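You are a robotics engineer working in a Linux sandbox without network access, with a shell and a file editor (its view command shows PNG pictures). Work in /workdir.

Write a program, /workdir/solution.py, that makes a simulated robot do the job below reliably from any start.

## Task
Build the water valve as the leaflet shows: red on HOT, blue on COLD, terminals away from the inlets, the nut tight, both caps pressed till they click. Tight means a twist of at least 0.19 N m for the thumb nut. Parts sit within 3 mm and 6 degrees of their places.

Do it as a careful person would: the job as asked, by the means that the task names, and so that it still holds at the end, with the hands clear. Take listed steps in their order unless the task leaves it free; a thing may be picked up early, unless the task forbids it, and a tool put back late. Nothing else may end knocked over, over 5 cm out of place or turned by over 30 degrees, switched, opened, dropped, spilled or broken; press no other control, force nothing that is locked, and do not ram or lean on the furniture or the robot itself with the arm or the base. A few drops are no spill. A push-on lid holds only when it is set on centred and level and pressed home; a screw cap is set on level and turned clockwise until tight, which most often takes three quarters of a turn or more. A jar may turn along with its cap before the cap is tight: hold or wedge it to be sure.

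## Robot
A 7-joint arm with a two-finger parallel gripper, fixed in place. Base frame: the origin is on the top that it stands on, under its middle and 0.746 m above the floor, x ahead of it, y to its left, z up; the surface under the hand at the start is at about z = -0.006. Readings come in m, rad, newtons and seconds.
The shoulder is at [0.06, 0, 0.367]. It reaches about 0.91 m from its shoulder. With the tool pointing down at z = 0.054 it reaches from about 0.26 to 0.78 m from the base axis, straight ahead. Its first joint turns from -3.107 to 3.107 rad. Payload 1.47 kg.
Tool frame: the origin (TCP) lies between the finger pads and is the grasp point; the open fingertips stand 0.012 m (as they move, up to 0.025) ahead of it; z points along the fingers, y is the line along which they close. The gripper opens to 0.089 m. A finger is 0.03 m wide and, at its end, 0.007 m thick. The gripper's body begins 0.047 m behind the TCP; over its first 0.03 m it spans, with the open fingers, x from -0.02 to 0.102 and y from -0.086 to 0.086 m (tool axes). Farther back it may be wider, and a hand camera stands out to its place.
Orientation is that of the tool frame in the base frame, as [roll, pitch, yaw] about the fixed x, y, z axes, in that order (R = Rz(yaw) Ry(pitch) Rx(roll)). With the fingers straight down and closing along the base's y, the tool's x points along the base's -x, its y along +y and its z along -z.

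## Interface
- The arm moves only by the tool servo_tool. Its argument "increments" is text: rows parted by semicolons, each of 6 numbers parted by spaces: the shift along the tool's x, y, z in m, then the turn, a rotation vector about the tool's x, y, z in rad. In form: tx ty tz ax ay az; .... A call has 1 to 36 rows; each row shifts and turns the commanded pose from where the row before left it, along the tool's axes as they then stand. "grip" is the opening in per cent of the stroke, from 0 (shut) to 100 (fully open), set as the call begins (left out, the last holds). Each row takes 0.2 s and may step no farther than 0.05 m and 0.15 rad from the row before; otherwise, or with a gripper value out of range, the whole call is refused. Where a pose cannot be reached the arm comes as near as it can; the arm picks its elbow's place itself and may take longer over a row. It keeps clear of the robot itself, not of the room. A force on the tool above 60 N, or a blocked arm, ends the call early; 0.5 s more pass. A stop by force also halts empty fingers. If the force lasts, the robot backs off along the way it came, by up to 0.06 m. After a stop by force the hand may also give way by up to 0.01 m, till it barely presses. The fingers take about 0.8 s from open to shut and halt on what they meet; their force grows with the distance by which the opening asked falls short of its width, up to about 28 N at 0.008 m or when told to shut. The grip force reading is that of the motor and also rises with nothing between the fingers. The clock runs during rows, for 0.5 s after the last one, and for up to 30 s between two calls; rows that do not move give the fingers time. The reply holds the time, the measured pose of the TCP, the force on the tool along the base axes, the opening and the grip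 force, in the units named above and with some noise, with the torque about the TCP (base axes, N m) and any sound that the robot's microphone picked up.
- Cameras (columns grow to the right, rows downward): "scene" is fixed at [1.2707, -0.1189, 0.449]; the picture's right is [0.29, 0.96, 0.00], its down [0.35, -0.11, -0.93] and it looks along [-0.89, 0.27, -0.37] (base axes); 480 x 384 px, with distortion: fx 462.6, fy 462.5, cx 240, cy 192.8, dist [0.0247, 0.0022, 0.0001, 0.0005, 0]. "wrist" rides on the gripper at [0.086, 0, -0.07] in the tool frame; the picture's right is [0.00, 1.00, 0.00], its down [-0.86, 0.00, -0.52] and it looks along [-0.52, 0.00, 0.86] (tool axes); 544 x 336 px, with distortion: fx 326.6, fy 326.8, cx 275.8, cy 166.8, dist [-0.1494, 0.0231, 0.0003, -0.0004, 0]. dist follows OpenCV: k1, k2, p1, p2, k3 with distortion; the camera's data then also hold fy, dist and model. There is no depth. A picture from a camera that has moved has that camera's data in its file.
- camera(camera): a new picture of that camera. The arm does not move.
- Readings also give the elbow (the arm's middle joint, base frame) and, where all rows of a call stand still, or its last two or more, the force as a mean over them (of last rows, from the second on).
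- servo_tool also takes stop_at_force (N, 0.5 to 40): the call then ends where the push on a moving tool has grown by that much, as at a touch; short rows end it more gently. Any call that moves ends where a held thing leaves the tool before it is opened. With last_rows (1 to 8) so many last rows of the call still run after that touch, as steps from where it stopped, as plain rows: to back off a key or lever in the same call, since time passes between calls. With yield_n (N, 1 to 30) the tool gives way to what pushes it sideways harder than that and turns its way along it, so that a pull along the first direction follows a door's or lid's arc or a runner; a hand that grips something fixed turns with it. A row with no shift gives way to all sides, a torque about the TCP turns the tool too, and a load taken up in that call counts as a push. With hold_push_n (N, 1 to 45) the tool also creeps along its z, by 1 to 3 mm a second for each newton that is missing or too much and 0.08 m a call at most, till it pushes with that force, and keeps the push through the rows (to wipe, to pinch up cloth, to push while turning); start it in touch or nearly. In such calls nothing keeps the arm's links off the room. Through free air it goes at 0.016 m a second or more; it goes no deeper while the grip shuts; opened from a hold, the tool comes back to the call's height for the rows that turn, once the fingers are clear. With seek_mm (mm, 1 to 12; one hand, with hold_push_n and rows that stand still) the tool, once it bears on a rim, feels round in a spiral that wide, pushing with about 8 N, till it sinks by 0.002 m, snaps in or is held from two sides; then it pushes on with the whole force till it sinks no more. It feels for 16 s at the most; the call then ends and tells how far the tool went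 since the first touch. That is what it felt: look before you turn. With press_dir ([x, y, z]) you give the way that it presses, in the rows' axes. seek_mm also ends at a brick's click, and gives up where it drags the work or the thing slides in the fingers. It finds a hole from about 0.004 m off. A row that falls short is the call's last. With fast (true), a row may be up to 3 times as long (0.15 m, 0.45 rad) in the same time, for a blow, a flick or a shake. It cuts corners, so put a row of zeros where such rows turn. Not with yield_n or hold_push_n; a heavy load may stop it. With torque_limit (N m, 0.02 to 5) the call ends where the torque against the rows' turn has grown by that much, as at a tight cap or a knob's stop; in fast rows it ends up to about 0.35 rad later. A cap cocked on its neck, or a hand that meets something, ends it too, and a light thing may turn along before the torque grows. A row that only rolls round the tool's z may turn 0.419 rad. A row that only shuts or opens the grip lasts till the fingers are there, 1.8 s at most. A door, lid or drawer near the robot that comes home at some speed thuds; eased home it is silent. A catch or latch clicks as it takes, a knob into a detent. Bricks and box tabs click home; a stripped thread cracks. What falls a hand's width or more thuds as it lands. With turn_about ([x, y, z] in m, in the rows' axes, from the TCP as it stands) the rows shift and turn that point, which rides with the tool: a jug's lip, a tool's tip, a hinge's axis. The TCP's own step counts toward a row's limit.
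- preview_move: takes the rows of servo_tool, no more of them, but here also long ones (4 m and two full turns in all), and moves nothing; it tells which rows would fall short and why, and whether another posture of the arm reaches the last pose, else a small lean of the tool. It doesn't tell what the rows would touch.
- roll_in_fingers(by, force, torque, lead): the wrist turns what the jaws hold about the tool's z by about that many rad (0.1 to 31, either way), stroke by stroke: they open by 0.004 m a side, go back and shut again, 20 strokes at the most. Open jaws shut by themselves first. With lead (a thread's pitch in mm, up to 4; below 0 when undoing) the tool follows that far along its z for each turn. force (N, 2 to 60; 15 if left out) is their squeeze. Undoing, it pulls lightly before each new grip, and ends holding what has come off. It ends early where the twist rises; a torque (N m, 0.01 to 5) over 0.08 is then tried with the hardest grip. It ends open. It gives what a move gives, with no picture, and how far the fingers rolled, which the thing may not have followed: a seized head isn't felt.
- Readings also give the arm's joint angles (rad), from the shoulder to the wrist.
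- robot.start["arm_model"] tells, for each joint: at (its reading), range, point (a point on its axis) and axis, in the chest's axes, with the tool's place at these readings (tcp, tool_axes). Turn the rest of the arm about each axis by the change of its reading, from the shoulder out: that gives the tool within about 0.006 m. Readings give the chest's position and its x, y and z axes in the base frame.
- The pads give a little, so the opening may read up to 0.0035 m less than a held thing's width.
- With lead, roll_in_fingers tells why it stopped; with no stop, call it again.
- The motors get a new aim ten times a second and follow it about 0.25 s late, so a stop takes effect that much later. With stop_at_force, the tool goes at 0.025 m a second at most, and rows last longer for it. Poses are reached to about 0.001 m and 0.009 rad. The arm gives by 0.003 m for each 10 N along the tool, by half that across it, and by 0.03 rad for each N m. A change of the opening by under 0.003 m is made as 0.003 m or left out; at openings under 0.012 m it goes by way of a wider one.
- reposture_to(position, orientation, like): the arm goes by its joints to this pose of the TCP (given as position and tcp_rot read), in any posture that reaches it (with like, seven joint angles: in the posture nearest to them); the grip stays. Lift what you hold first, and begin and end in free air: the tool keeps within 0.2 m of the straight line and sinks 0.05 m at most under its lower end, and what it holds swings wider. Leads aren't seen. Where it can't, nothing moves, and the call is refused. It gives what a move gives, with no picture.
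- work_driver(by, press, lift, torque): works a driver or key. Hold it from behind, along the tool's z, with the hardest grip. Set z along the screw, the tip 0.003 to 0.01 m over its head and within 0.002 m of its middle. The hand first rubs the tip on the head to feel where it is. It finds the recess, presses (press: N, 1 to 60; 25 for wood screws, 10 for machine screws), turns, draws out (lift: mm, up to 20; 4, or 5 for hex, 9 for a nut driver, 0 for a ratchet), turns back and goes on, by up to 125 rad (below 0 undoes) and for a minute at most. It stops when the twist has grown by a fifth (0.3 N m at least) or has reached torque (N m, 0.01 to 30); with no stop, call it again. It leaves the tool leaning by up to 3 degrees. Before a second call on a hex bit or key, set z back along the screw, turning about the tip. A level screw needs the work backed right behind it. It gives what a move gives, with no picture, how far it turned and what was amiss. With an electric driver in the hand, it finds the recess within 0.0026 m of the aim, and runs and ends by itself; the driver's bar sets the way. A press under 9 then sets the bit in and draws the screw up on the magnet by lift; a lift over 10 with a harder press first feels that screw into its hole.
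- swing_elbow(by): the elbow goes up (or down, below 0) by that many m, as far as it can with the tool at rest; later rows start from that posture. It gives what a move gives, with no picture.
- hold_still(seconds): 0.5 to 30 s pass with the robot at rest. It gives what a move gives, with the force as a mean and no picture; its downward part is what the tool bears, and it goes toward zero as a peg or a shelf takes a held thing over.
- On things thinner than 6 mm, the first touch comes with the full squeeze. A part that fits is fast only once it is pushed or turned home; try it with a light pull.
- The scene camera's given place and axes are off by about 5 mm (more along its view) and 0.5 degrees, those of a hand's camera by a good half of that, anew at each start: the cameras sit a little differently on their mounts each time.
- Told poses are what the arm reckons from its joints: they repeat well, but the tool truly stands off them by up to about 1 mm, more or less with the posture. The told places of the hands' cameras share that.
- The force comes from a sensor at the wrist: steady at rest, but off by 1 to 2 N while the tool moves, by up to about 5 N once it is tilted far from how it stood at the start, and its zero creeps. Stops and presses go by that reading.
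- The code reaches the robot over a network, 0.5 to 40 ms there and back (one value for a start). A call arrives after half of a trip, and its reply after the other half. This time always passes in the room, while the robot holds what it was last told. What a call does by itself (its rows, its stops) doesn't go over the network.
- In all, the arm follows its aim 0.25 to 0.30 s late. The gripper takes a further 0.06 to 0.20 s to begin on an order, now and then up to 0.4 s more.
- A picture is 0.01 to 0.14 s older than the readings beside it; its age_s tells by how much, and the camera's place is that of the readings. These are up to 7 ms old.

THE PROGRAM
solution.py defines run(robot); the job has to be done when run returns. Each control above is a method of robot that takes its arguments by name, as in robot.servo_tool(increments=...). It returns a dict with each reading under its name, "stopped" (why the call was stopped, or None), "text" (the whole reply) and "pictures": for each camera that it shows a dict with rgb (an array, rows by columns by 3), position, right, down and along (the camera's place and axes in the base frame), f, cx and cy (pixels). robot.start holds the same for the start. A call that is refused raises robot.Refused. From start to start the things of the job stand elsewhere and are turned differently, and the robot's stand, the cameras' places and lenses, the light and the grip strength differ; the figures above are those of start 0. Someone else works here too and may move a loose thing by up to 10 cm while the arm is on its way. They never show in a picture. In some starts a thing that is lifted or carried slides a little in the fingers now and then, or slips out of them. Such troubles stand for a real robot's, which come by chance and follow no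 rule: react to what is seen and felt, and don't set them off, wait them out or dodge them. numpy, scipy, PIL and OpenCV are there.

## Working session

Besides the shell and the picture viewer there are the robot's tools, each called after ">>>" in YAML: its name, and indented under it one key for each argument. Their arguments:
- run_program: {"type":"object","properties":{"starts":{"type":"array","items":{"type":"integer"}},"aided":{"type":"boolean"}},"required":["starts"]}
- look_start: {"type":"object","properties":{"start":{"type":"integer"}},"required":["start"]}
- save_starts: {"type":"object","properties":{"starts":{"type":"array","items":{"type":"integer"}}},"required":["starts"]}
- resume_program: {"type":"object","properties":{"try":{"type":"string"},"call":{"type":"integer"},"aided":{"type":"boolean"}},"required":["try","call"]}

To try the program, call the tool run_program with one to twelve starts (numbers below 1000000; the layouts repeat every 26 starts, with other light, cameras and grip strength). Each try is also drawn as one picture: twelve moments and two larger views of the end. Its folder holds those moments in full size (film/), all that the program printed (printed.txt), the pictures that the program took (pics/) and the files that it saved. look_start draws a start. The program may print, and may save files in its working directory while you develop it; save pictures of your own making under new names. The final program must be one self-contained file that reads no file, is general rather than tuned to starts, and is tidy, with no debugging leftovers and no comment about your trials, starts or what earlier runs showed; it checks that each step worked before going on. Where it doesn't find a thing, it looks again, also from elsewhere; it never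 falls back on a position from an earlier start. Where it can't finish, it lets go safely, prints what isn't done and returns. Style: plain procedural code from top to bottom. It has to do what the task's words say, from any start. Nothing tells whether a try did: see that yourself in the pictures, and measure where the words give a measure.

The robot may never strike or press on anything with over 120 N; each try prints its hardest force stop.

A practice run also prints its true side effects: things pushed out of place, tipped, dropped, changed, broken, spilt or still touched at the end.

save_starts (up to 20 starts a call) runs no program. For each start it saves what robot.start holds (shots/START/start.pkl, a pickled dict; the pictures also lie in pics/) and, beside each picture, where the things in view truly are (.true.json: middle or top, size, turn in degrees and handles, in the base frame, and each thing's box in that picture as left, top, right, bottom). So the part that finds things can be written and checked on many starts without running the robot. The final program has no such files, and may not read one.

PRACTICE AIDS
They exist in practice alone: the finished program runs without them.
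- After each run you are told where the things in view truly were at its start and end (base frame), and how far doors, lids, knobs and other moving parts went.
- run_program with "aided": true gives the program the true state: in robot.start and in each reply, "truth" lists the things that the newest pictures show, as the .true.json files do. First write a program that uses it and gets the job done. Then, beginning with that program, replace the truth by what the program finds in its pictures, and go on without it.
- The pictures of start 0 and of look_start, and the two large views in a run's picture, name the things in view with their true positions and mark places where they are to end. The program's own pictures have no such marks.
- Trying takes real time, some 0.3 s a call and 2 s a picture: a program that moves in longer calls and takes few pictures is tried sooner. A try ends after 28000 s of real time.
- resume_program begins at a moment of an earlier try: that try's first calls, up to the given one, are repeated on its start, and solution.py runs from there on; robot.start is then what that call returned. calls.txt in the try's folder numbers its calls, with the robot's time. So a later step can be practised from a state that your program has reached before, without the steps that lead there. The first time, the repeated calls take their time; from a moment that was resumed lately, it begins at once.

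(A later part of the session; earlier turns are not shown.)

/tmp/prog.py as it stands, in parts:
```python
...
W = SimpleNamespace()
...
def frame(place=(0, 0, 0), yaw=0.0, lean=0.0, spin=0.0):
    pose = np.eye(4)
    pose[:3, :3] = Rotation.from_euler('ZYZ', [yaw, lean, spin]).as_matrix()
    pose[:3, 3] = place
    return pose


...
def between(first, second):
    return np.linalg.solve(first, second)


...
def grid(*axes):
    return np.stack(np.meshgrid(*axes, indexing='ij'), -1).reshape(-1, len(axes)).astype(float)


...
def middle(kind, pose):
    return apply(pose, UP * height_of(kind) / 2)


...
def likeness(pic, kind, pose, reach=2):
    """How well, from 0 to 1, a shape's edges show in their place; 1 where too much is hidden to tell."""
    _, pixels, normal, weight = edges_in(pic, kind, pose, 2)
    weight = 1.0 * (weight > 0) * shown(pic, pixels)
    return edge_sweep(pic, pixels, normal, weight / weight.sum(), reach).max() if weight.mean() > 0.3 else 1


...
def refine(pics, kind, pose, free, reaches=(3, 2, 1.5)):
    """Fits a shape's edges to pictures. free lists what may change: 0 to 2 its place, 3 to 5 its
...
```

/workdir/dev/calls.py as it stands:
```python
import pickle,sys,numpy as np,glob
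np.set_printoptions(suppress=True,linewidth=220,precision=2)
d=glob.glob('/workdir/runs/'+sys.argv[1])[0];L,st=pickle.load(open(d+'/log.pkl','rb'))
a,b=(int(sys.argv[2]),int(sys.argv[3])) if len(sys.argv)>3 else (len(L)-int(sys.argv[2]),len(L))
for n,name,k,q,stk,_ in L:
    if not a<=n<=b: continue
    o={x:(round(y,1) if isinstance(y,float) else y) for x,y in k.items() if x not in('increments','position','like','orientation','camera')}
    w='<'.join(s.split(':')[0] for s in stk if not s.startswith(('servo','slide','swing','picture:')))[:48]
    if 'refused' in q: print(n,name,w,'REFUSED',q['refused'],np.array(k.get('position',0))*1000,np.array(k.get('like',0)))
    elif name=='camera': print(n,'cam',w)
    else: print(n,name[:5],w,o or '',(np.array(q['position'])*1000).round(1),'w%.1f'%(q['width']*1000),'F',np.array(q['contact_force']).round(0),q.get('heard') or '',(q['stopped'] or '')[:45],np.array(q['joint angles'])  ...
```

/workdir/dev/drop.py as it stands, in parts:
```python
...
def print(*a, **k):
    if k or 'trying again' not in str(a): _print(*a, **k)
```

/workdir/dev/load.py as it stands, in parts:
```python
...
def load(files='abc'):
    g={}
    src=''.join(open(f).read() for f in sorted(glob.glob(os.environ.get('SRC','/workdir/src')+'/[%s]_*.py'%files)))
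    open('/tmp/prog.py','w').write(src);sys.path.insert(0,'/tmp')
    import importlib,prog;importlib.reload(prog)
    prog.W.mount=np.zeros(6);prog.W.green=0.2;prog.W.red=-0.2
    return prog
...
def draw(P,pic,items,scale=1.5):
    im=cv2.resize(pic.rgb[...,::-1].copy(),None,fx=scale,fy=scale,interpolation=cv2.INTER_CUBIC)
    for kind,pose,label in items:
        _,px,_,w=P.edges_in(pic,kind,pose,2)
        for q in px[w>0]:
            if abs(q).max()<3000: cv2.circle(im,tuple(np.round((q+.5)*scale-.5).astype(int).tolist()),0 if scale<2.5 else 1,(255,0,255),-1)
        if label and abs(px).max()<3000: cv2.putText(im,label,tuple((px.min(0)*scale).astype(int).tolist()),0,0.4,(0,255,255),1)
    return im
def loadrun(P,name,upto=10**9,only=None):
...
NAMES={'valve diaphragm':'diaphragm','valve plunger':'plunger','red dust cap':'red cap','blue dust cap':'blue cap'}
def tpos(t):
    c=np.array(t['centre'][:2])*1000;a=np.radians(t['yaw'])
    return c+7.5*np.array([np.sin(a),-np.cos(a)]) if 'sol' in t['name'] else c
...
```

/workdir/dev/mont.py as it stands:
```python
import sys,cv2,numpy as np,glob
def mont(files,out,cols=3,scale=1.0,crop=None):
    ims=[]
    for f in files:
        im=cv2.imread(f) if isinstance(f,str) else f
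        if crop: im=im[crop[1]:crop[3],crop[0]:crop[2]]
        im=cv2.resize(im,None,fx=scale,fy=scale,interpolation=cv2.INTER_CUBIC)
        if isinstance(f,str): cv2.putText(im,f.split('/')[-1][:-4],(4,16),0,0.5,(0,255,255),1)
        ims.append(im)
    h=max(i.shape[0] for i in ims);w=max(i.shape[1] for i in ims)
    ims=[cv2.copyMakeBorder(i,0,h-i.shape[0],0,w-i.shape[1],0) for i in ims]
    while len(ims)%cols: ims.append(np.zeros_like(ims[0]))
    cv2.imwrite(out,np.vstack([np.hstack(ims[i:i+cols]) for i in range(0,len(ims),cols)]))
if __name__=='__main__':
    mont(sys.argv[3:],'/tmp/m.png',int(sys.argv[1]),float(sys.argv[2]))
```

```bash
cd /workdir/dev; cat > t8.py <<'E'
from load import *
from mont import mont
P=load('abcdefg');W=P.W
ims=[]
for r in ('026_start51','026_start45','026_start46','026_start47','026_start48','026_start49','026_start54','023_start36','023_start40','023_start41','023_start43','023_start44'):
  pics,_=loadrun(P,r,only=lambda n,s:any('line_up' in x for x in s))
  for p in pics:
    h=p.state['held']
    if h.kind!='yoke plate': continue
    c=p.T@np.linalg.inv(h.grip)
    if len(ims)<4: ims.append(P.cv2.resize(draw(P,p,[('yoke plate',c,r),('valve',W.valve,'')],1.3),None,fx=1,fy=1))
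    f=P.refine([p],'yoke plate',c,range(6),(12,8,5,3,2));d=P.between(c,f)
    print(r,p.n,P.between(p.T,c)[:3,3],d[:3,3],np.degrees(P.Rotation.from_matrix(d[:3,:3]).as_rotvec()),P.likeness(p,'yoke plate',c,0).round(2),P.likeness(p,'yoke plate',f,0).round(2),[(t['tilt']) for t in p.truth if 'yoke' in t['name']])
mont(ims,'/tmp/m.png',2)
E
python3 t8.py; grep -h -B12 "DONE yoke" ../runs/023*/dev.txt | grep " in " | cut -c1-50 | head -20; python3 calls.py 026_start51 888 900 | cut -c1-170
```

```text
026_start51 784 [39.44 -0.35 19.39] [3.93 0.26 0.26] [ 0.01 -0.32 -0.02] 0.32 0.85 []
026_start51 1172 [-0.42 -0.15 24.6 ] [-0.34 -0.1   0.53] [-0.02  0.33  0.03] 0.8 0.81 []
026_start45 506 [38.84 -0.2  21.15] [-0.12 -0.49 -0.13] [0.25 0.04 0.03] 0.72 0.84 []
026_start46 445 [38.67 -0.21 19.58] [ 0.14 -0.35  0.32] [-0.18  0.12  0.03] 0.74 0.78 [0]
026_start47 424 [39.05  0.03 19.97] [0.16 0.05 0.61] [-0.07 -0.27  0.  ] 0.81 0.81 [0]
026_start48 411 [-38.38   0.08  19.69] [-0.88 -0.06  0.81] [-0.11  0.45 -0.01] 0.82 0.82 [0]
026_start49 507 [39.35  0.53 26.18] [ 0.04  0.02 -0.01] [-0.18  0.34  0.02] 0.83 0.83 [0]
026_start54 402 [38.42  0.08 20.22] [0.23 0.16 0.04] [ 0.33 -0.14  0.02] 0.8 0.83 [0]
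023_start36 446 [38.62 -0.08 20.31] [-0.03  0.39  0.06] [-0.22  0.05  0.02] 0.72 0.83 [0]
023_start40 755 [38.84 -0.18 32.35] [ 0.39  0.05 -0.17] [-0.98 -0.08 -0.1 ] 0.81 0.85 [0]
023_start41 339 [-38.94  -0.84  22.38] [-1.64  0.27 -0.8 ] [-0.25  3.14  0.06] 0.48 0.81 [3]
023_start43 421 [-38.7    0.42  20.76] [0.11 0.04 0.45] [ 0.17 -0.17 -0.03] 0.77 0.84 [0]
023_start44 996 [38.39 -0.06 19.67] [-0.2   0.09 -0.14] [ 0.15 -0.12  0.05] 0.79 0.83 []
#448   in [ 0.54 -0.08  5.5 ] [-0.5, -1.5, -0.4] N
#724   in [1.03 0.27 0.62] [-0.3, -1.3, 0.0] None
#757   in [0.59 0.4  4.18] [-0.2, -1.3, -0.1] None
#309   in [0.19 0.32 0.93] [-0.2, -0.4, 0.0] None
#341   in [0.07 0.44 2.7 ] [0.2, -0.8, 0.8] None
#391   in [ 0.23 -0.16  0.26] [-0.8, 0.0, 0.4] Non
#423   in [ 0.29 -0.47  3.9 ] [-0.7, -0.5, 0.3] No
#998   in [ 0.59 -0.53 16.53] [0.2, 0.5, -1.0] Non
#1001   in [ 0.99 -0.53 16.03] [0.5, 0.2, -0.9] No
#1004   in [0.69 0.77 5.73] [-0.1, 0.3, 0.2] None
888 servo take<fetch<do_step {'stop_at_force': 8} [440.3  17.7  24.3] w26.0 F [-0.  0. -0.]  stopped in row 3: the force on the tool chang 
889 servo set_fingers<let_go<take<fetch<do_step {'grip': 37.1} [440.2  17.7  24.3] w33.2 F [-0.  0. -0.]   
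890 servo recover<do_step  [439.2  18.4  93.2] w33.2 F [-0.  0. -0.]   
891 servo travel<picture_from<look_on_table<locate<fetch<d  [438.9  18.8 168.3] w33.2 F [-0.  0. -0.]   
892 repos travel<picture_from<look_on_table<locate<fetch<d  [413.5  61.9 168.6] w33.2 F [ 0.  0. -0.]   
893 servo picture_from<look_on_table<locate<fetch<do_step {'grip': 100.0} [414.2  60.9 128.4] w88.7 F [0. 0. 0.]   
894 cam picture_from<look_on_table<locate<fetch<do_step
895 servo travel<picture_from<look_on_table<locate<fetch<d  [413.7  61.  128.1] w88.7 F [ 0.  0. -0.]   
896 servo travel<picture_from<look_on_table<locate<fetch<d  [413.8  61.9 168.1] w88.7 F [ 1.  0. -1.]   
897 repos travel<picture_from<look_on_table<locate<fetch<d  [417.3 -28.4 168.1] w88.7 F [-0.  0. -0.]   
898 servo picture_from<look_on_table<locate<fetch<do_step {'grip': 100.0} [418.  -28.7 128.7] w88.7 F [ 0.  0. -0.]   
899 cam picture_from<look_on_table<locate<fetch<do_step
900 servo travel<picture_from<pictures_round<look_on_table  [417.7 -28.8 128.6] w88.7 F [0. 0. 0.]   
```

View /tmp/m.png

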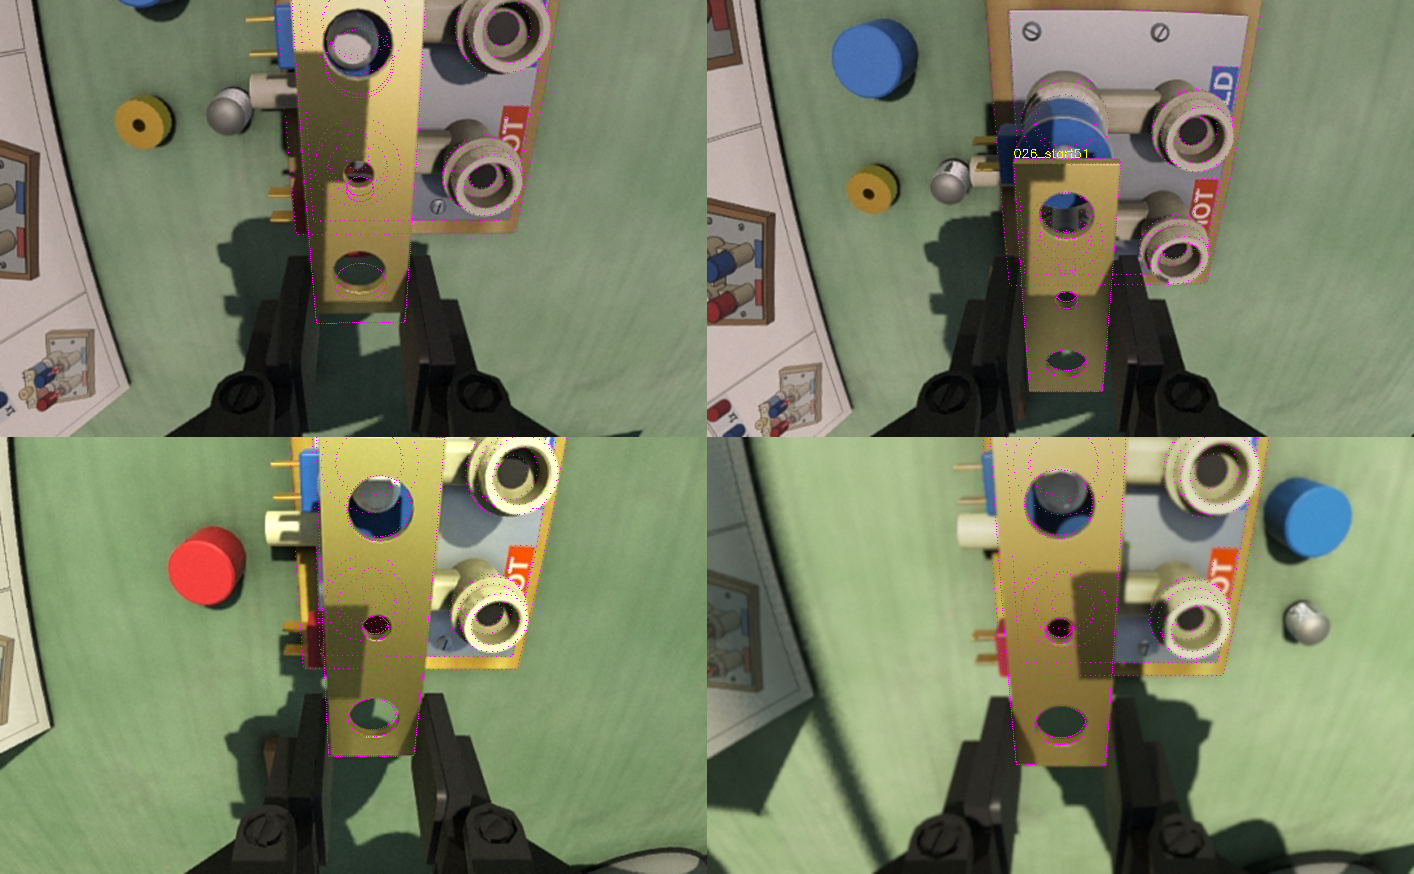

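```bash
cd /workdir/dev; cat > t9.py <<'E'
from load import *
P=load('abcdefg');W=P.W
H={'diaphragm':8.5,'plunger':16,'guide tube':27.5,'thumb nut':8.5,'inlet screen':11.3}
N=0;quiet={}
for d in sorted(glob.glob('/workdir/runs/02[36]_*')+glob.glob('/workdir/runs/015_*')):
  r=d.split('/')[-1]
  pics,_=loadrun(P,r,only=lambda n,s:any('line_up' in x for x in s));txt=open(d+'/dev.txt').read().splitlines()
  for p in pics:
    h=p.state['held'];k=h.kind
    if k=='yoke plate': continue
    c=p.T@np.linalg.inv(h.grip);N+=1
    cands=[p.T@P.frame((x,0,z))@np.linalg.inv(h.grip) for x,z in P.grid(np.arange(-6,6.1,1.5),np.arange(-1.5,6.1,1.5))]
    cands.sort(key=lambda q:-P.likeness(p,k,q,1))
    f=max((P.refine([p],k,q,range(5),(2,1.5)) for q in cands[:3]),key=lambda q:P.likeness(p,k,q,1))
    a,b=P.likeness(p,k,c,1),P.likeness(p,k,f,1)
    ts=[t for t in p.truth if NAMES.get(t['name'],t['name'])==k and abs(t['centre'][2]*1000-P.middle(k,c)[2])<10]
    tr=(np.append(tpos(ts[0]),ts[0]['centre'][2]*1000)-P.middle(k,c))@p.T[:3,:3] if ts else np.zeros(3)
    m=(P.middle(k,f)-P.middle(k,c))@p.T[:3,:3];tl=np.degrees(np.arccos(min(f[2,2],1)))
    if b-a>.13 or np.linalg.norm(tr)>2.6 or ts and 1<ts[0]['tilt']<178:
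        i=[j for j,l in enumerate(txt) if l.startswith('#%d '%p.n)][-1]
        print(r[1:3],r[9:],p.n,k[:9],'%.2f %.2f'%(a,b),m.round(1),'%.0f'%tl,'true',tr.round(1),ts and ts[0]['tilt'],*[l.split()[1]+l.split(']')[0][-5:] for l in txt[i+1:i+5] if l.split()[1] in('in','seek','top')])
    else: quiet.setdefault(k.split()[-1],[]).append([*m,tl,b-a,a])
print(N)
for k,v in quiet.items(): print(k,np.mean(v,0),np.std(v,0))
E
python3 t9.py
```

```text
15 0 85 diaphragm 0.69 1.00 [-6.1 -1.  -2.1] 7 true [ 0.5 -0.6  0.5] 0 in-0.  
15 4 302 guide tub 0.45 1.00 [-0.8  0.2 -7.6] 5 true [-0.4 -0.2  1. ] 0 in13.15 seek 0.55
23 40 980 blue cap 0.67 0.81 [-0.5  0.1 -0.3] 3 true [-0.7 -0.4 -0.3] 0 in 9.39 seek 1.29 top 1.7 
23 43 115 diaphragm 0.60 1.00 [-10.    0.2   3. ] 10 true [-0.4  0.1 -0.3] 2 in 5.33 seek-0.87 top 0.  
26 46 84 diaphragm 0.60 1.00 [-6.2  0.8 -1.9] 5 true [1.2 0.8 0.3] 0 in-0.32 top-0.2 
26 46 313 blue sole 0.40 0.44 [-0.2 -0.5  1.2] 2 true [0.3 0.3 1.1] 2 in 1.81 seek 0.21 top 0.36
26 47 455 thumb nut -0.12 0.79 [-0.1  0.1  3.6] 0 true [-0.5  0.9  4.4] 0 in10.61 seek10.21
26 47 523 inlet scr 0.64 0.81 [7.1 0.  4.9] 3 true [-1.1  0.7  2.6] 0 in 1.09 top 0.1 
26 48 212 guide tub 0.60 1.00 [-4.7 -0.6 -3.6] 0 true [0.4 0.4 1.7] 0 in 0.43 top 0.1 
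26 49 84 diaphragm 0.59 1.00 [ 0.1  0.4 -9.1] 14 true [ 0.1  0.5 -0.5] 1 in-0.37 top-0.1 
26 49 386 red solen 0.50 0.64 [-3.1  0.3  2.9] 2 true [-0.5  1.   0.5] 0 in 1.45 top 0.26
26 50 84 diaphragm 0.59 1.00 [-6.   1.7 -2.3] 10 true [0. 0. 0.] [] in 0.28 top-0.3 
26 50 304 guide tub 0.53 1.00 [-2.6  0.2 -5.3] 3 true [-0.3  0.7 -0.3] 0 in-0.23 top-0.2 
26 54 563 red cap 0.73 0.87 [-0.9 -0.2  0.4] 3 true [ 0.4  0.  -0.6] 0 in 8.72 top 1.5 
184
diaphragm [-6.56 -0.19 -1.21  5.53  0.    1.  ] [3.63 0.86 4.08 4.12 0.   0.  ]
plunger [-6.16  0.08 -1.54  2.88  0.    1.  ] [2.18 0.78 2.28 2.38 0.   0.  ]
tube [ 0.65 -0.1  -1.08  1.05  0.01  0.56] [1.85 0.29 3.68 2.17 0.02 0.13]
solenoid [-1.48  0.01  1.21  1.4   0.03  0.67] [1.07 0.27 1.03 0.64 0.03 0.09]
nut [ 0.61  0.   -0.72  0.72  0.02  0.79] [0.34 0.19 0.44 0.31 0.01 0.02]
screen [ 0.02 -0.06  1.12  1.56  0.04  0.61] [2.01 0.3  1.79 1.06 0.04 0.1 ]
cap [-0.27 -0.09  0.25  1.24  0.04  0.7 ] [0.33 0.24 0.25 0.96 0.02 0.04]
```

```bash
cd /workdir; wc -l src/*.py; cat src/a_head.py src/b_geo.py src/c_see.py
```

```text
  101 src/a_head.py
  145 src/b_geo.py
  232 src/c_see.py
  201 src/d_move.py
  338 src/e_find.py
  253 src/f_pick.py
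  151 src/g_fit.py
   31 src/z_run.py
 1452 total
"""Builds the water inlet valve. Lengths are in mm, angles in rad, poses are 4 x 4 matrices."""
from contextlib import suppress
from functools import cache
from types import SimpleNamespace

import cv2
import numpy as np
from numpy.lib.stride_tricks import sliding_window_view
from scipy.ndimage import uniform_filter
from scipy.optimize import least_squares
from scipy.spatial import KDTree
from scipy.spatial.transform import Rotation

cv2.setNumThreads(1)

PI = np.pi
UP = np.array([0.0, 0.0, 1.0])
SHOULDER = np.array([60.0, 0.0, 367.0])
STAND = (-135, 138, -122, 232, -50, 102)
CRUISE = 175
STAGE = 480
TILTS = (0, -0.15, -0.3, -0.45, -0.6, -0.8, -1, 0.15, 0.3, 0.45, 0.6)

# Layers of a picture: two for the direction of edges, then one for each class of colour.
EDGE_COS, EDGE_SIN, TABLE, THING, RED, BLUE, BRASS, GREY, DARK, LIGHT = range(10)
MIRROR = 'grey when it lies, but the colour of the table when it stands'
BORDER = 64

# Shapes stand on z = 0. A cone is (colour, x, y, z0, z1, r0, r1), a box is
# (colour, x0, x1, y0, y1, z0, z1), a hole is (x, y, z0, z1, r). A plain is a circle (z, r) that
# shows no edge; a pipe is a box that only hides things; only at the foot is the mouth
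# wider than the mark. The valve's x runs from HOT to COLD and its y from the inlets to the outlet.
SIDES = (-29, 29)
SHAPES = {
    'valve': dict(
        cones=[(THING, x, y, z0, z1, r, r) for x in SIDES for y, z0, z1, r in
               ((0, 30, 43.5, 18.1), (-52, 47, 50, 16.6), (-52, 50, 60, 13.4))]
        + [(THING, 0, 0, 84, 101, 3, 3)],
        boxes=[(THING, -82, 82, -88.2, 33.8, 0, 13.7), (THING, -72, 72, -82.4, 23.7, 15.9, 16),
               (RED, -49, -9, -81.2, -70.4, 16, 16.1), (BLUE, 9, 49, -81.2, -70.4, 16, 16.1)],
        holes=[(x, y, z0, z1, r) for x in SIDES for y, z0, z1, r in
               ((0, 36, 43.5, 12.7), (-52, 50, 60, 10), (-52, 49.9, 50, 5.9))],
        pipes=[(-4.6, 4.6, -4.6, 4.6, 16, 84), (-7, 7, 0, 44, 20, 34), (-42, -16, -64, 13, 16, 33),
               (16, 42, -64, 13, 16, 33), (-40, -18, -63, -41, 16, 47), (18, 40, -63, -41, 16, 47)]),
    'diaphragm': dict(cones=[(GREY, 0, 0, 0, 3, 12, 12), (BRASS, 0, 0, 3, 17, 6.6, 6.6)],
                      holes=[(0, 0, 3, 17, 4.6)]),
    'plunger': dict(cones=[(MIRROR, 0, 0, 0, 1.7, 2.8, 4), (MIRROR, 0, 0, 1.7, 30.3, 4, 4), (GREY, 0, 0, 30.3, 32, 4, 2.8)]),
    'guide tube': dict(cones=[(GREY, 0, 0, 0, 4.5, 12, 12), (GREY, 0, 0, 4.5, 7.7, 16, 16),
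                              (GREY, 0, 0, 7.7, 18.7, 9.7, 9.7), (GREY, 0, 0, 18.7, 51, 6.6, 6.6),
                              (GREY, 0, 0, 51, 55, 6.6, 4.6)]),
    'yoke plate': dict(boxes=[(BRASS, -44, 44, -13, 13, 0, 3)],
                       holes=[(-29, 0, 0, 3, 7), (0, 0, 0, 3, 3.3), (29, 0, 0, 3, 7)]),
    'thumb nut': dict(cones=[(BRASS, 0, 0, 0, 7, 7, 7), (BRASS, 0, 0, 7, 17, 12.4, 12.4)],
                      holes=[(0, 0, 0, 17, 3.1)]),
    'inlet screen': dict(cones=[(DARK, 0, 0, 0, 4, 9.4, 9.4), (LIGHT, 0, 0, 4, 19, 9.4, 9.4)],
                         pipes=[(-3, 3, -3, 3, 19, 22.6)]),
}
for word, colour in (('red', RED), ('blue', BLUE)):
    SHAPES[word + ' cap'] = dict(cones=[(colour, 0, 0, 0, 25.6, 16, 16)], holes=[(0, 0, 0, 23, 13.7)],
                                 plains=[(25.6, 6.9)], mark=12.4)
    SHAPES[word + ' solenoid'] = dict(
        cones=[(colour, 0, 0, 0, 26, 16, 16)], holes=[(0, 0, 0, 26, 6.9)], mark=7.95,
        boxes=[(colour, -9, 9, 12, 22.2, 5, 21.3)] + [(None, x - 0.4, x + 0.4, 22, 31, 10, 16.4) for x in (-5.1, 5.1)])

# patch: colour, radius and height of what shows best from above. width: how thick the part is
# where it is held. shoulder: the height that the fingers must stay over. tip: height of their ends. entry
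# and seat: height of its foot over the table where it meets the valve, and where it is home.
# leans: how far its axis is from upright when it lies on another face. steady: the lean from which
# it still falls back on its foot.
PARTS = {kind: SimpleNamespace(**dict(zip('patch width shoulder tip entry seat leans steady'.split(), row)))
         for kinds, *row in (
    (['diaphragm'], (THING, 12, 6), 13.2, 3, 8.5, 43.5, 36, (1.94, PI), 0.7),
    (['plunger'], (GREY, 4, 31), 8, 0, 16.5, 53, 39, (PI / 2,), 0.1),
    (['guide tube'], (GREY, 15, 14), 13.2, 19, 32, 71, 39, (1.78,), 0.3),
    (['red solenoid'], (RED, 18, 16), 32, 0, 12, 94, 57.7, (PI / 2,), 0.45),
    (['blue solenoid'], (BLUE, 18, 16), 32, 0, 12, 94, 57.7, (PI / 2,), 0.45),
    (['yoke plate'], (BRASS, 24, 12), 26, -12, -5, 101, 83.7, (), 0),
    (['thumb nut'], (BRASS, 13, 13), 24.8, 0, 6, 101, 86.7, (0.91, PI / 2, PI), 0.3),
    (['inlet screen'], (GREY, 11, 12), 18.8, 0, 11, 60, 50, (PI / 2, PI), 0.35),
    (['red cap'], (RED, 18, 14), 32, 0, 8, 72, 50, (PI / 2, PI), 0.45),
    (['blue cap'], (BLUE, 18, 14), 32, 0, 8, 72, 50, (PI / 2, PI), 0.45)) for kind in kinds}

REVERSIBLE = ('plunger', 'yoke plate')

# The leaflet's steps: the part and its place on the valve.
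STEPS = ([(kind, x, 0) for kind in ('diaphragm', 'plunger', 'guide tube') for x in SIDES]
         + [('red solenoid', -29, 0), ('blue solenoid', 29, 0), ('yoke plate', 0, 0), ('thumb nut', 0, 0),
            ('inlet screen', -29, -52), ('inlet screen', 29, -52), ('red cap', -29, -52), ('blue cap', 29, -52)])

# What the program knows while it runs.
W = SimpleNamespace()


class Trouble(Exception):
    """A step can't be done."""


class Setback(Exception):
    """A step went wrong, but may be tried again."""


# ---------------------------------------------------------------- geometry

def frame(place=(0, 0, 0), yaw=0.0, lean=0.0, spin=0.0):
    pose = np.eye(4)
    pose[:3, :3] = Rotation.from_euler('ZYZ', [yaw, lean, spin]).as_matrix()
    pose[:3, 3] = place
    return pose


def apply(pose, points):
    return np.asarray(points) @ pose[:3, :3].T + pose[:3, 3]


def local(pose, points):
    return (np.asarray(points) - pose[:3, 3]) @ pose[:3, :3]


def between(first, second):
    return np.linalg.solve(first, second)


def shifted(pose, by, turn=(0, 0, 0)):
    """The pose moved along, and turned about, the base axes through its own origin."""
    new = pose.copy()
    new[:3, :3] = Rotation.from_rotvec(turn).as_matrix() @ pose[:3, :3]
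    new[:3, 3] += by
    return new


def wrap(angle):
    return (angle + PI) % (2 * PI) - PI


def yaw_of(pose):
    return np.arctan2(-pose[0, 1], pose[1, 1])


def apart(first, second):
    return np.linalg.norm(first[:2, 3] - second[:2, 3])


def grid(*axes):
    return np.stack(np.meshgrid(*axes, indexing='ij'), -1).reshape(-1, len(axes)).astype(float)


def circle(x, y, z, radius, count):
    angle = np.arange(count) * 2 * PI / count
    cos, sin = np.cos(angle), np.sin(angle)
    return np.stack([x + radius * cos, y + radius * sin, z + 0 * cos, -sin, cos, 0 * cos], 1)


def segment(start, end, pitch):
    way = np.subtract(end, start)
    length = np.linalg.norm(way)
    count = int(length / pitch + 0.3)
    return np.hstack([start + np.outer(np.arange(count) + 0.5, way) / max(count, 1), np.tile(way / length, (count, 1))])


def box_gap(limits, points):
    gaps = [np.maximum(limits[2 * i] - points[..., i], points[..., i] - limits[2 * i + 1]) for i in range(3)]
    return np.maximum(np.maximum(gaps[0], gaps[1]), gaps[2])


def gap(kind, points):
    """Rough distance of points, given in a shape's frame, from that shape; negative inside."""
    shape = SHAPES[kind]
    px, py, pz = points[..., 0], points[..., 1], points[..., 2]
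    least = np.full(px.shape, 1e3, px.dtype)
    for _, x, y, z0, z1, r0, r1 in shape.get('cones', ()):
        side = np.sqrt((px - x) ** 2 + (py - y) ** 2) - r0 - (r1 - r0) * np.clip((pz - z0) / (z1 - z0), 0, 1)
        least = np.minimum(least, np.maximum(side, np.maximum(z0 - pz, pz - z1)))
    for limits in shape.get('boxes', []) + shape.get('pipes', []):
        least = np.minimum(least, box_gap(limits[-6:], points))
    for x, y, z0, z1, radius in shape.get('holes', ()):
        inside = ((px - x) ** 2 + (py - y) ** 2 < radius ** 2) & (pz >= z0) & (pz <= z1)
        least = np.where(inside, np.maximum(least, 0), least)
    return least


def outline(kind, pose, eye, pitch):
    """Points on the edges that the eye sees, in the shape's frame, with their directions and weights."""
    shape = SHAPES[kind]
    eye = local(pose, eye)
    rings, lines = set(), []
    for _, x, y, z0, z1, r0, r1 in shape.get('cones', ()):
        rings |= {(x, y, z0, r0), (x, y, z1, r1)}
        off = np.hypot(eye[0] - x, eye[1] - y)
        at_eye = r0 + (r1 - r0) * (eye[2] - z0) / (z1 - z0)
        for side in (-1, 1) if abs(at_eye) < off else ():
            angle = np.arctan2(eye[1] - y, eye[0] - x) + side * np.arccos(at_eye / off)
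            out = np.array([np.cos(angle), np.sin(angle), 0])
            lines.append(segment((x, y, z0) + r0 * out, (x, y, z1) + r1 * out, pitch * np.linalg.norm(eye) / off))
    for x, y, z0, z1, radius in shape.get('holes', ()):
        rings |= {(x, y, z0, radius), (x, y, z1, radius)}
    for _, x0, x1, y0, y1, z0, z1 in shape.get('boxes', ()):
        corners = grid((x0, x1), (y0, y1), (z0, z1))
        lines += [segment(corners[i], corners[i | bit], pitch) for i in range(8) for bit in (1, 2, 4) if not i & bit]
    lines += [circle(*ring, int(2 * PI * max(ring[3], 5) / pitch) + 4) for ring in sorted(rings)]
    count = sum(map(len, lines))
    lines += [circle(0, 0, z, radius, int(2 * PI * radius / pitch)) for z, radius in shape.get('plains', ())]
    edges = np.vstack(lines)
    weight = np.where(np.arange(len(edges)) < count, 1.0, -2.0)
    toward = eye - edges[:, :3]
    toward /= np.linalg.norm(toward, axis=1, keepdims=True)
    steps = np.cumsum(np.linspace(0.6, 4, 36))[:, None]
    seen = gap(kind, (edges[:, None, :3] + toward[:, None] * steps).astype(np.float32)).min(1) > -0.15
    return edges[seen, :3], edges[seen, 3:], weight[seen]


def pieces(kind, pose):
    """The colour and the hull points of each convex piece of a shape, from the lowest up."""
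    shape = SHAPES[kind]
    found = [(paint, np.vstack([circle(x, y, z0, r0, 16), circle(x, y, z1, r1, 16)])[:, :3])
             for paint, x, y, z0, z1, r0, r1 in shape.get('cones', ())]
    found += [(box[0], grid(box[1:3], box[3:5], box[5:7])) for box in shape.get('boxes', ())]
    return [(paint, apply(pose, points)) for paint, points in sorted(found, key=lambda piece: piece[1][:, 2].max())]


def hull(kind, pose):
    return np.vstack([points for _, points in pieces(kind, pose)])


def skin(kind, pose):
    """Points all over the outside of a shape."""
    shape = SHAPES[kind]
    points = [circle(x, y, z, radius, 24)[:, :3] for _, x, y, z0, z1, r0, r1 in shape.get('cones', ())
              for z, radius in np.linspace((z0, r0), (z1, r1), int((z1 - z0) / 2.5) + 2)]
    points += [grid(*(np.linspace(low, high, int((high - low) / 7) + 2) for low, high in np.reshape(box[-6:], (3, 2))))
               for box in shape.get('boxes', []) + shape.get('pipes', [])]
    return apply(pose, np.vstack(points))


@cache
def height_of(kind):
    return skin(kind, np.eye(4))[:, 2].max()


def middle(kind, pose):
    return apply(pose, UP * height_of(kind) / 2)


def flipped(kind, pose):
    return pose @ frame(UP * height_of(kind), lean=PI)


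# ---------------------------------------------------------------- pictures

def soft(value, width):
    return np.clip(0.5 + value / width, 0, 1)


def fingertip(width):
    """How far the fingertips stand ahead of the TCP."""
    return np.interp(width, (0, 20, 36, 53, 72, 89), (24.4, 25, 24.4, 22.6, 18.5, 12.6))


def prepare(shot, tool, width):
    """Turns a wrist picture into layers of edge direction and of colour class."""
    told = frame(np.multiply(shot['position'], 1000))
    told[:3, :3] = Rotation.from_matrix(np.transpose([shot['right'], shot['down'], shot['along']])).as_matrix()
    pic = SimpleNamespace(told=told, focal=np.array([shot['f'], shot.get('fy', shot['f'])]),
                          centre=np.array([shot['cx'], shot['cy']]), dist=np.array(shot.get('dist', np.zeros(5)), float))
    rgb = np.asarray(shot['rgb'], np.float32)
    pic.open = np.ones(rgb.shape[:2], np.uint8)
    for side in (-1, 1):
        finger = np.vstack([grid((-18, 18), (width / 2 - 3, width / 2 + out), [fingertip(width) - back])
                            for out, back in ((11, -2), (34, 45), (50, 80))]) * (1, side, 1)
        cv2.fillConvexPoly(pic.open, cv2.convexHull(project(pic, apply(tool, finger)).astype(np.int32)), 0)

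    logs = np.log(cv2.GaussianBlur(rgb, (0, 0), 0.9) + 6)
    red, blue = logs[..., 0] - logs[..., 1], logs[..., 2] - logs[..., 1]
    green = -0.6 * red - 0.4 * blue
    sample = (green > 0.07) & (red < -0.05) & (blue < 0.08) & (pic.open > 0)
    if sample.mean() > 0.03:
        W.green, W.red = np.median(green[sample]), np.median(red[sample])
    table = soft(green / W.green - 0.52, 0.3) * soft(red / W.red - 0.35, 0.3) * soft(0.24 - blue, 0.1)
    thing = 1 - table
    grey = thing * soft(0.3 - abs(red), 0.15) * soft(0.4 - abs(blue), 0.15)
    lighting = cv2.GaussianBlur(np.dstack([(table + 0.01) * logs[..., 1], table + 0.01]), (0, 0), 7)
    dimness = lighting[..., 0] / lighting[..., 1] - logs[..., 1]
    dark, glint = soft(dimness - 0.35, 0.3), 0.65 * np.maximum(soft(-dimness - 0.3, 0.2), soft(rgb.min(2) - 215, 30))
    classes = [table, thing, soft(red - 0.3, 0.2), soft(blue - red - 0.5, 0.2) * soft(blue - 0.14, 0.1),
               thing * np.maximum(soft(-blue - 0.3, 0.2), glint), grey, grey * dark, grey * (1 - dark)]

    sharp = cv2.GaussianBlur(rgb, (0, 0), 0.6)
    shade = np.dstack([np.log(sharp + 15), 2 * green])
    dx, dy = (cv2.Scharr(shade, -1, i, 1 - i, scale=1 / 32) for i in (1, 0))
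    xx, yy, xy = (dx * dx).sum(2), (dy * dy).sum(2), (dx * dy).sum(2)
    total = xx + yy + 0.06 ** 2
    layers = np.rint(100 * np.stack([(xx - yy) / total, 2 * xy / total] + classes)).astype(np.int8)
    pic.layers = np.pad(layers, ((0, 0), (BORDER, BORDER), (BORDER, BORDER)))
    pic.tones = (32 * sharp - 16 * sharp.mean(2, keepdims=True)).astype(np.int16)
    return pic


def camera(pic, mount=None):
    mount = W.mount if mount is None else mount
    return pic.told @ shifted(np.eye(4), mount[:3], mount[3:] / 1000)


def project(pic, points, mount=None):
    seen = local(camera(pic, mount), points)
    x, y = (seen[..., i] / np.maximum(seen[..., 2], 5) for i in (0, 1))
    k1, k2, p1, p2, k3 = pic.dist
    r2 = np.minimum(x * x + y * y, 2)
    scale = 1 + r2 * (k1 + r2 * (k2 + r2 * k3)) + 2 * (p1 * y + p2 * x)
    return np.stack([x * scale + p2 * r2, y * scale + p1 * r2], -1) * pic.focal + pic.centre


def unproject(pic, pixel, height):
    """The point at that height which a pixel shows."""
    flat = ((np.asarray(pixel, float) - pic.centre) / pic.focal).reshape(1, 1, 2)
    eye = camera(pic)
    ray = eye[:3, :3] @ np.append(cv2.undistortPoints(flat, np.eye(3), pic.dist), 1)
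    return eye[:3, 3] + ray * (height - eye[2, 3]) / min(ray[2], -0.05)


def shown(pic, pixels, margin=2):
    """Which pixels lie in the picture and not behind the fingers."""
    size = np.array(pic.open.shape[::-1])
    col, row = np.clip(np.rint(pixels), 0, size - 1).astype(int).T
    return ((pixels >= margin) & (pixels < size - margin)).all(-1) & (pic.open[row, col] > 0)


def without(pic, things, margin=4):
    """The picture with these things, given as kinds and poses, left out."""
    rest = SimpleNamespace(**dict(vars(pic), open=pic.open.copy()))
    for kind, pose in things:
        for _, points in pieces(kind, pose):
            cv2.fillConvexPoly(rest.open, cv2.convexHull(np.rint(project(pic, points)).astype(np.int32)), 0)
    rest.open = cv2.erode(rest.open, np.ones((2 * margin + 1, 2 * margin + 1)))
    return rest


def changes(pic, earlier):
    """The picture with all that an earlier one from the same place also shows counted as table."""
    now, then = (cv2.GaussianBlur(np.log(np.float32(view.tones + view.tones.mean(2, keepdims=True) + 400)), (0, 0), 0.8)
                 for view in (pic, earlier))
    corners = apply(W.valve, grid((-70, 70), (-80, 25), (25,)))
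    warp = cv2.getPerspectiveTransform(*(np.float32(project(view, corners)) for view in (earlier, pic)))
    then = cv2.warpPerspective(then, warp, pic.open.shape[::-1], borderMode=cv2.BORDER_REPLICATE)
    now -= np.median(now - then, axis=(0, 1))
    now, then = (np.dstack([logs.mean(2), 2.5 * np.diff(logs)]) for logs in (now, then))
    near = np.ones((3, 3))
    new = soft(np.maximum(now - cv2.dilate(then, near), cv2.erode(then, near) - now).max(2) - 0.12, 0.12)
    new = np.pad(cv2.morphologyEx(new, cv2.MORPH_CLOSE, near), BORDER)
    new *= np.pad(0.3 + 0.7 * without(pic, W.fitted, 1).open, BORDER)
    layers = pic.layers * new
    layers[:TABLE] = pic.layers[:TABLE] * np.minimum(0.3 + 2 * cv2.dilate(new, near), 1)
    layers[TABLE] = np.maximum(pic.layers[TABLE], 100 - 100 * new)
    return SimpleNamespace(**dict(vars(pic), layers=layers.astype(np.int8)))


def layer_at(pic, layer, pixels):
    col, row = np.clip(np.rint(pixels) + BORDER, 0, np.array(pic.layers.shape[:0:-1]) - 1).astype(int).T
    return pic.layers[layer, row, col] / 100


def edges_in(pic, kind, pose, spacing):
    """The shape's edge points, their pixels, their normals in the picture and their weights."""
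    eye = camera(pic)[:3, 3]
    pitch = spacing * np.linalg.norm(eye - pose[:3, 3]) / pic.focal[0]
    points, along, weight = outline(kind, pose, eye, pitch * (2 if kind == 'valve' else 1))
    pixels, ahead = project(pic, apply(pose, [points, points + 0.1 * along]))
    normal = (ahead - pixels)[:, ::-1] * (1, -1)
    return points, pixels, normal / (np.linalg.norm(normal, axis=1, keepdims=True) + 1e-9), weight


def sweep(pic, layer, pixels, weight, reach):
    """A weighted sum of a layer over the pixels, for each shift of them by up to reach."""
    windows = sliding_window_view(pic.layers[layer], (2 * reach + 1, 2 * reach + 1))
    col, row = np.clip(np.rint(pixels) + BORDER - reach, 0, np.array(windows.shape[1::-1]) - 1).astype(int).T
    return np.einsum('i,ijk->jk', np.float32(weight / 100), windows[row, col].astype(np.float32))


def edge_sweep(pic, pixels, normal, weight, reach):
    return (sweep(pic, EDGE_COS, pixels, weight * (normal[:, 0] ** 2 - normal[:, 1] ** 2), reach)
            + sweep(pic, EDGE_SIN, pixels, weight * 2 * normal[:, 0] * normal[:, 1], reach))


def scores(pic, kind, pose, reach):
    """How well, from 0 to 1, a shape fits a picture for each shift by up to reach pixels."""
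    _, pixels, normal, weight = edges_in(pic, kind, pose, 2)
    edge = edge_sweep(pic, pixels, normal, weight / weight[weight > 0].sum(), reach)

    corner = np.floor(pixels.min(0)) - 8
    canvas = np.zeros(np.minimum(pixels.max(0) - corner + 9, 900).astype(int)[::-1], np.uint8)
    from_top = local(pose, pic.told[:3, 3])[2] > 0
    patches = pieces(kind, pose)[::1 if from_top else -1]
    patches += [(None, apply(pose, circle(x, y, z1 if from_top else z0, r, 16)[:, :3]))
                for x, y, z0, z1, r in SHAPES[kind].get('holes', ()) if r < 10]
    for paint, points in patches:
        shape = cv2.convexHull(np.rint((project(pic, points) - corner) * 8).astype(np.int32))
        paint = (abs(pose[2, 2]) < 0.7 and GREY) if paint == MIRROR else paint
        cv2.fillConvexPoly(canvas, shape, paint or 1, shift=3)
    outside = cv2.distanceTransform(np.uint8(canvas == 0), cv2.DIST_L2, 3)
    canvas[(outside > 2) & (outside < 5)] = TABLE
    shares, weights = {}, []
    for paint in np.unique(canvas[canvas > 1]):
        spots = np.argwhere(canvas == paint)[:, ::-1] + corner
        weights += [len(spots) if paint in (DARK, LIGHT) else 1] * int(paint != TABLE)
        spots = spots[::len(spots) // 90 + 1]
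        shares[paint] = sweep(pic, paint, spots, np.full(len(spots), 1 / len(spots)), reach)
    around = 0.4 + 0.6 * shares.pop(TABLE, 1)
    colour = sum(weight * share for weight, share in zip(weights, shares.values())) / max(sum(weights), 1)
    return np.sqrt(np.maximum(edge, 0) * colour * around)


def match(pic, kind, pose, reach):
    """Slides a shape by up to reach pixels; gives the best score and the pose there."""
    score = scores(pic, kind, pose, reach)
    best = np.unravel_index(score.argmax(), score.shape)
    centre = middle(kind, pose)
    return score[best], shifted(pose, unproject(pic, project(pic, centre) + best[::-1] - reach, centre[2]) - centre)


def likeness(pic, kind, pose, reach=2):
    """How well, from 0 to 1, a shape's edges show in their place; 1 where too much is hidden to tell."""
    _, pixels, normal, weight = edges_in(pic, kind, pose, 2)
    weight = 1.0 * (weight > 0) * shown(pic, pixels)
    return edge_sweep(pic, pixels, normal, weight / weight.sum(), reach).max() if weight.mean() > 0.3 else 1


def nearest_edges(pic, pixels, normal, reach):
    """How far along each normal the clearest nearby edge lies, and how strong it is."""
    steps = np.arange(-reach - 1, reach + 1.01, 0.25)
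    profile = 0
    for aside in (-1, 0, 1):
        spots = (pixels + aside * normal[:, ::-1] * (1, -1))[:, None] + normal[:, None] * steps[:, None]
        profile += cv2.remap(pic.tones, spots.astype(np.float32), None, cv2.INTER_CUBIC, borderMode=cv2.BORDER_REPLICATE) / 48
    rise = np.linalg.norm(profile[:, 6:] - profile[:, :-6], axis=2)
    before, here, after, steps = rise[:, :-2], rise[:, 1:-1], rise[:, 2:], steps[4:-4]
    merit = np.sqrt(here) * ((here >= before) & (here > after)) * np.exp(-0.7 * (steps / reach) ** 2)
    best = np.arange(len(merit)), merit.argmax(1)
    finer = 0.125 * (before - after)[best] / np.minimum((before - 2 * here + after)[best], -1e-6)
    return steps[best[1]] + np.clip(finer, -0.2, 0.2), merit[best] ** 2


def refine(pics, kind, pose, free, reaches=(3, 2, 1.5)):
    """Fits a shape's edges to pictures. free lists what may change: 0 to 2 its place, 3 to 5 its
    turn, 6 to 11 the camera's mounting. Gives the pose; the mounting is kept in W."""
    free = list(free)
    for reach in reaches:
        found = []
        for pic in pics:
            points, pixels, normal, weight = edges_in(pic, kind, pose, 2)
            offset, strength = nearest_edges(pic, pixels, normal, reach)
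            good = (strength > 4) & (weight > 0) & shown(pic, pixels, 4)
            found.append((pic, points[good], (pixels + normal * offset[:, None])[good], normal[good]))

        def changed(values):
            change = np.zeros(12)
            change[free] = values
            return shifted(pose, change[:3], change[3:6] / 50), W.mount + change[6:]

        def misfit(values):
            new, mount = changed(values)
            return np.concatenate([((project(pic, apply(new, points), mount) - pixels) * normal).sum(1)
                                   for pic, points, pixels, normal in found] + [0.05 * values])

        pose, W.mount = changed(least_squares(misfit, np.zeros(len(free)), loss='cauchy', f_scale=reach / 4,
                                              max_nfev=10, xtol=1e-3, ftol=1e-4).x)
    return pose


def blobs(pic, paint, radius, height, count):
    """The places at that height where the picture best shows a patch of that colour and radius."""
    size = radius * pic.focal[0] / np.linalg.norm(unproject(pic, pic.centre, height) - camera(pic)[:3, 3])
    layer, table = (pic.layers[i, BORDER:-BORDER, BORDER:-BORDER] / np.float32(100) for i in (paint, TABLE))
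    inner, outer = (int(size * factor) | 1 for factor in (1.5, 4))
    patch = cv2.GaussianBlur(cv2.blur(layer * pic.open, (inner, inner)), (0, 0), 1 + size / 8)
    merit = (patch - cv2.blur(layer, (outer, outer))) * cv2.blur(table, (outer + 8, outer + 8))
    peaks = np.argwhere((merit == cv2.dilate(merit, np.ones((inner + 6, inner + 6)))) & (merit > 0.06))
    peaks = peaks[np.argsort(-merit[tuple(peaks.T)])[:count]]
    return [unproject(pic, peak[::-1], height) for peak in peaks], size
```

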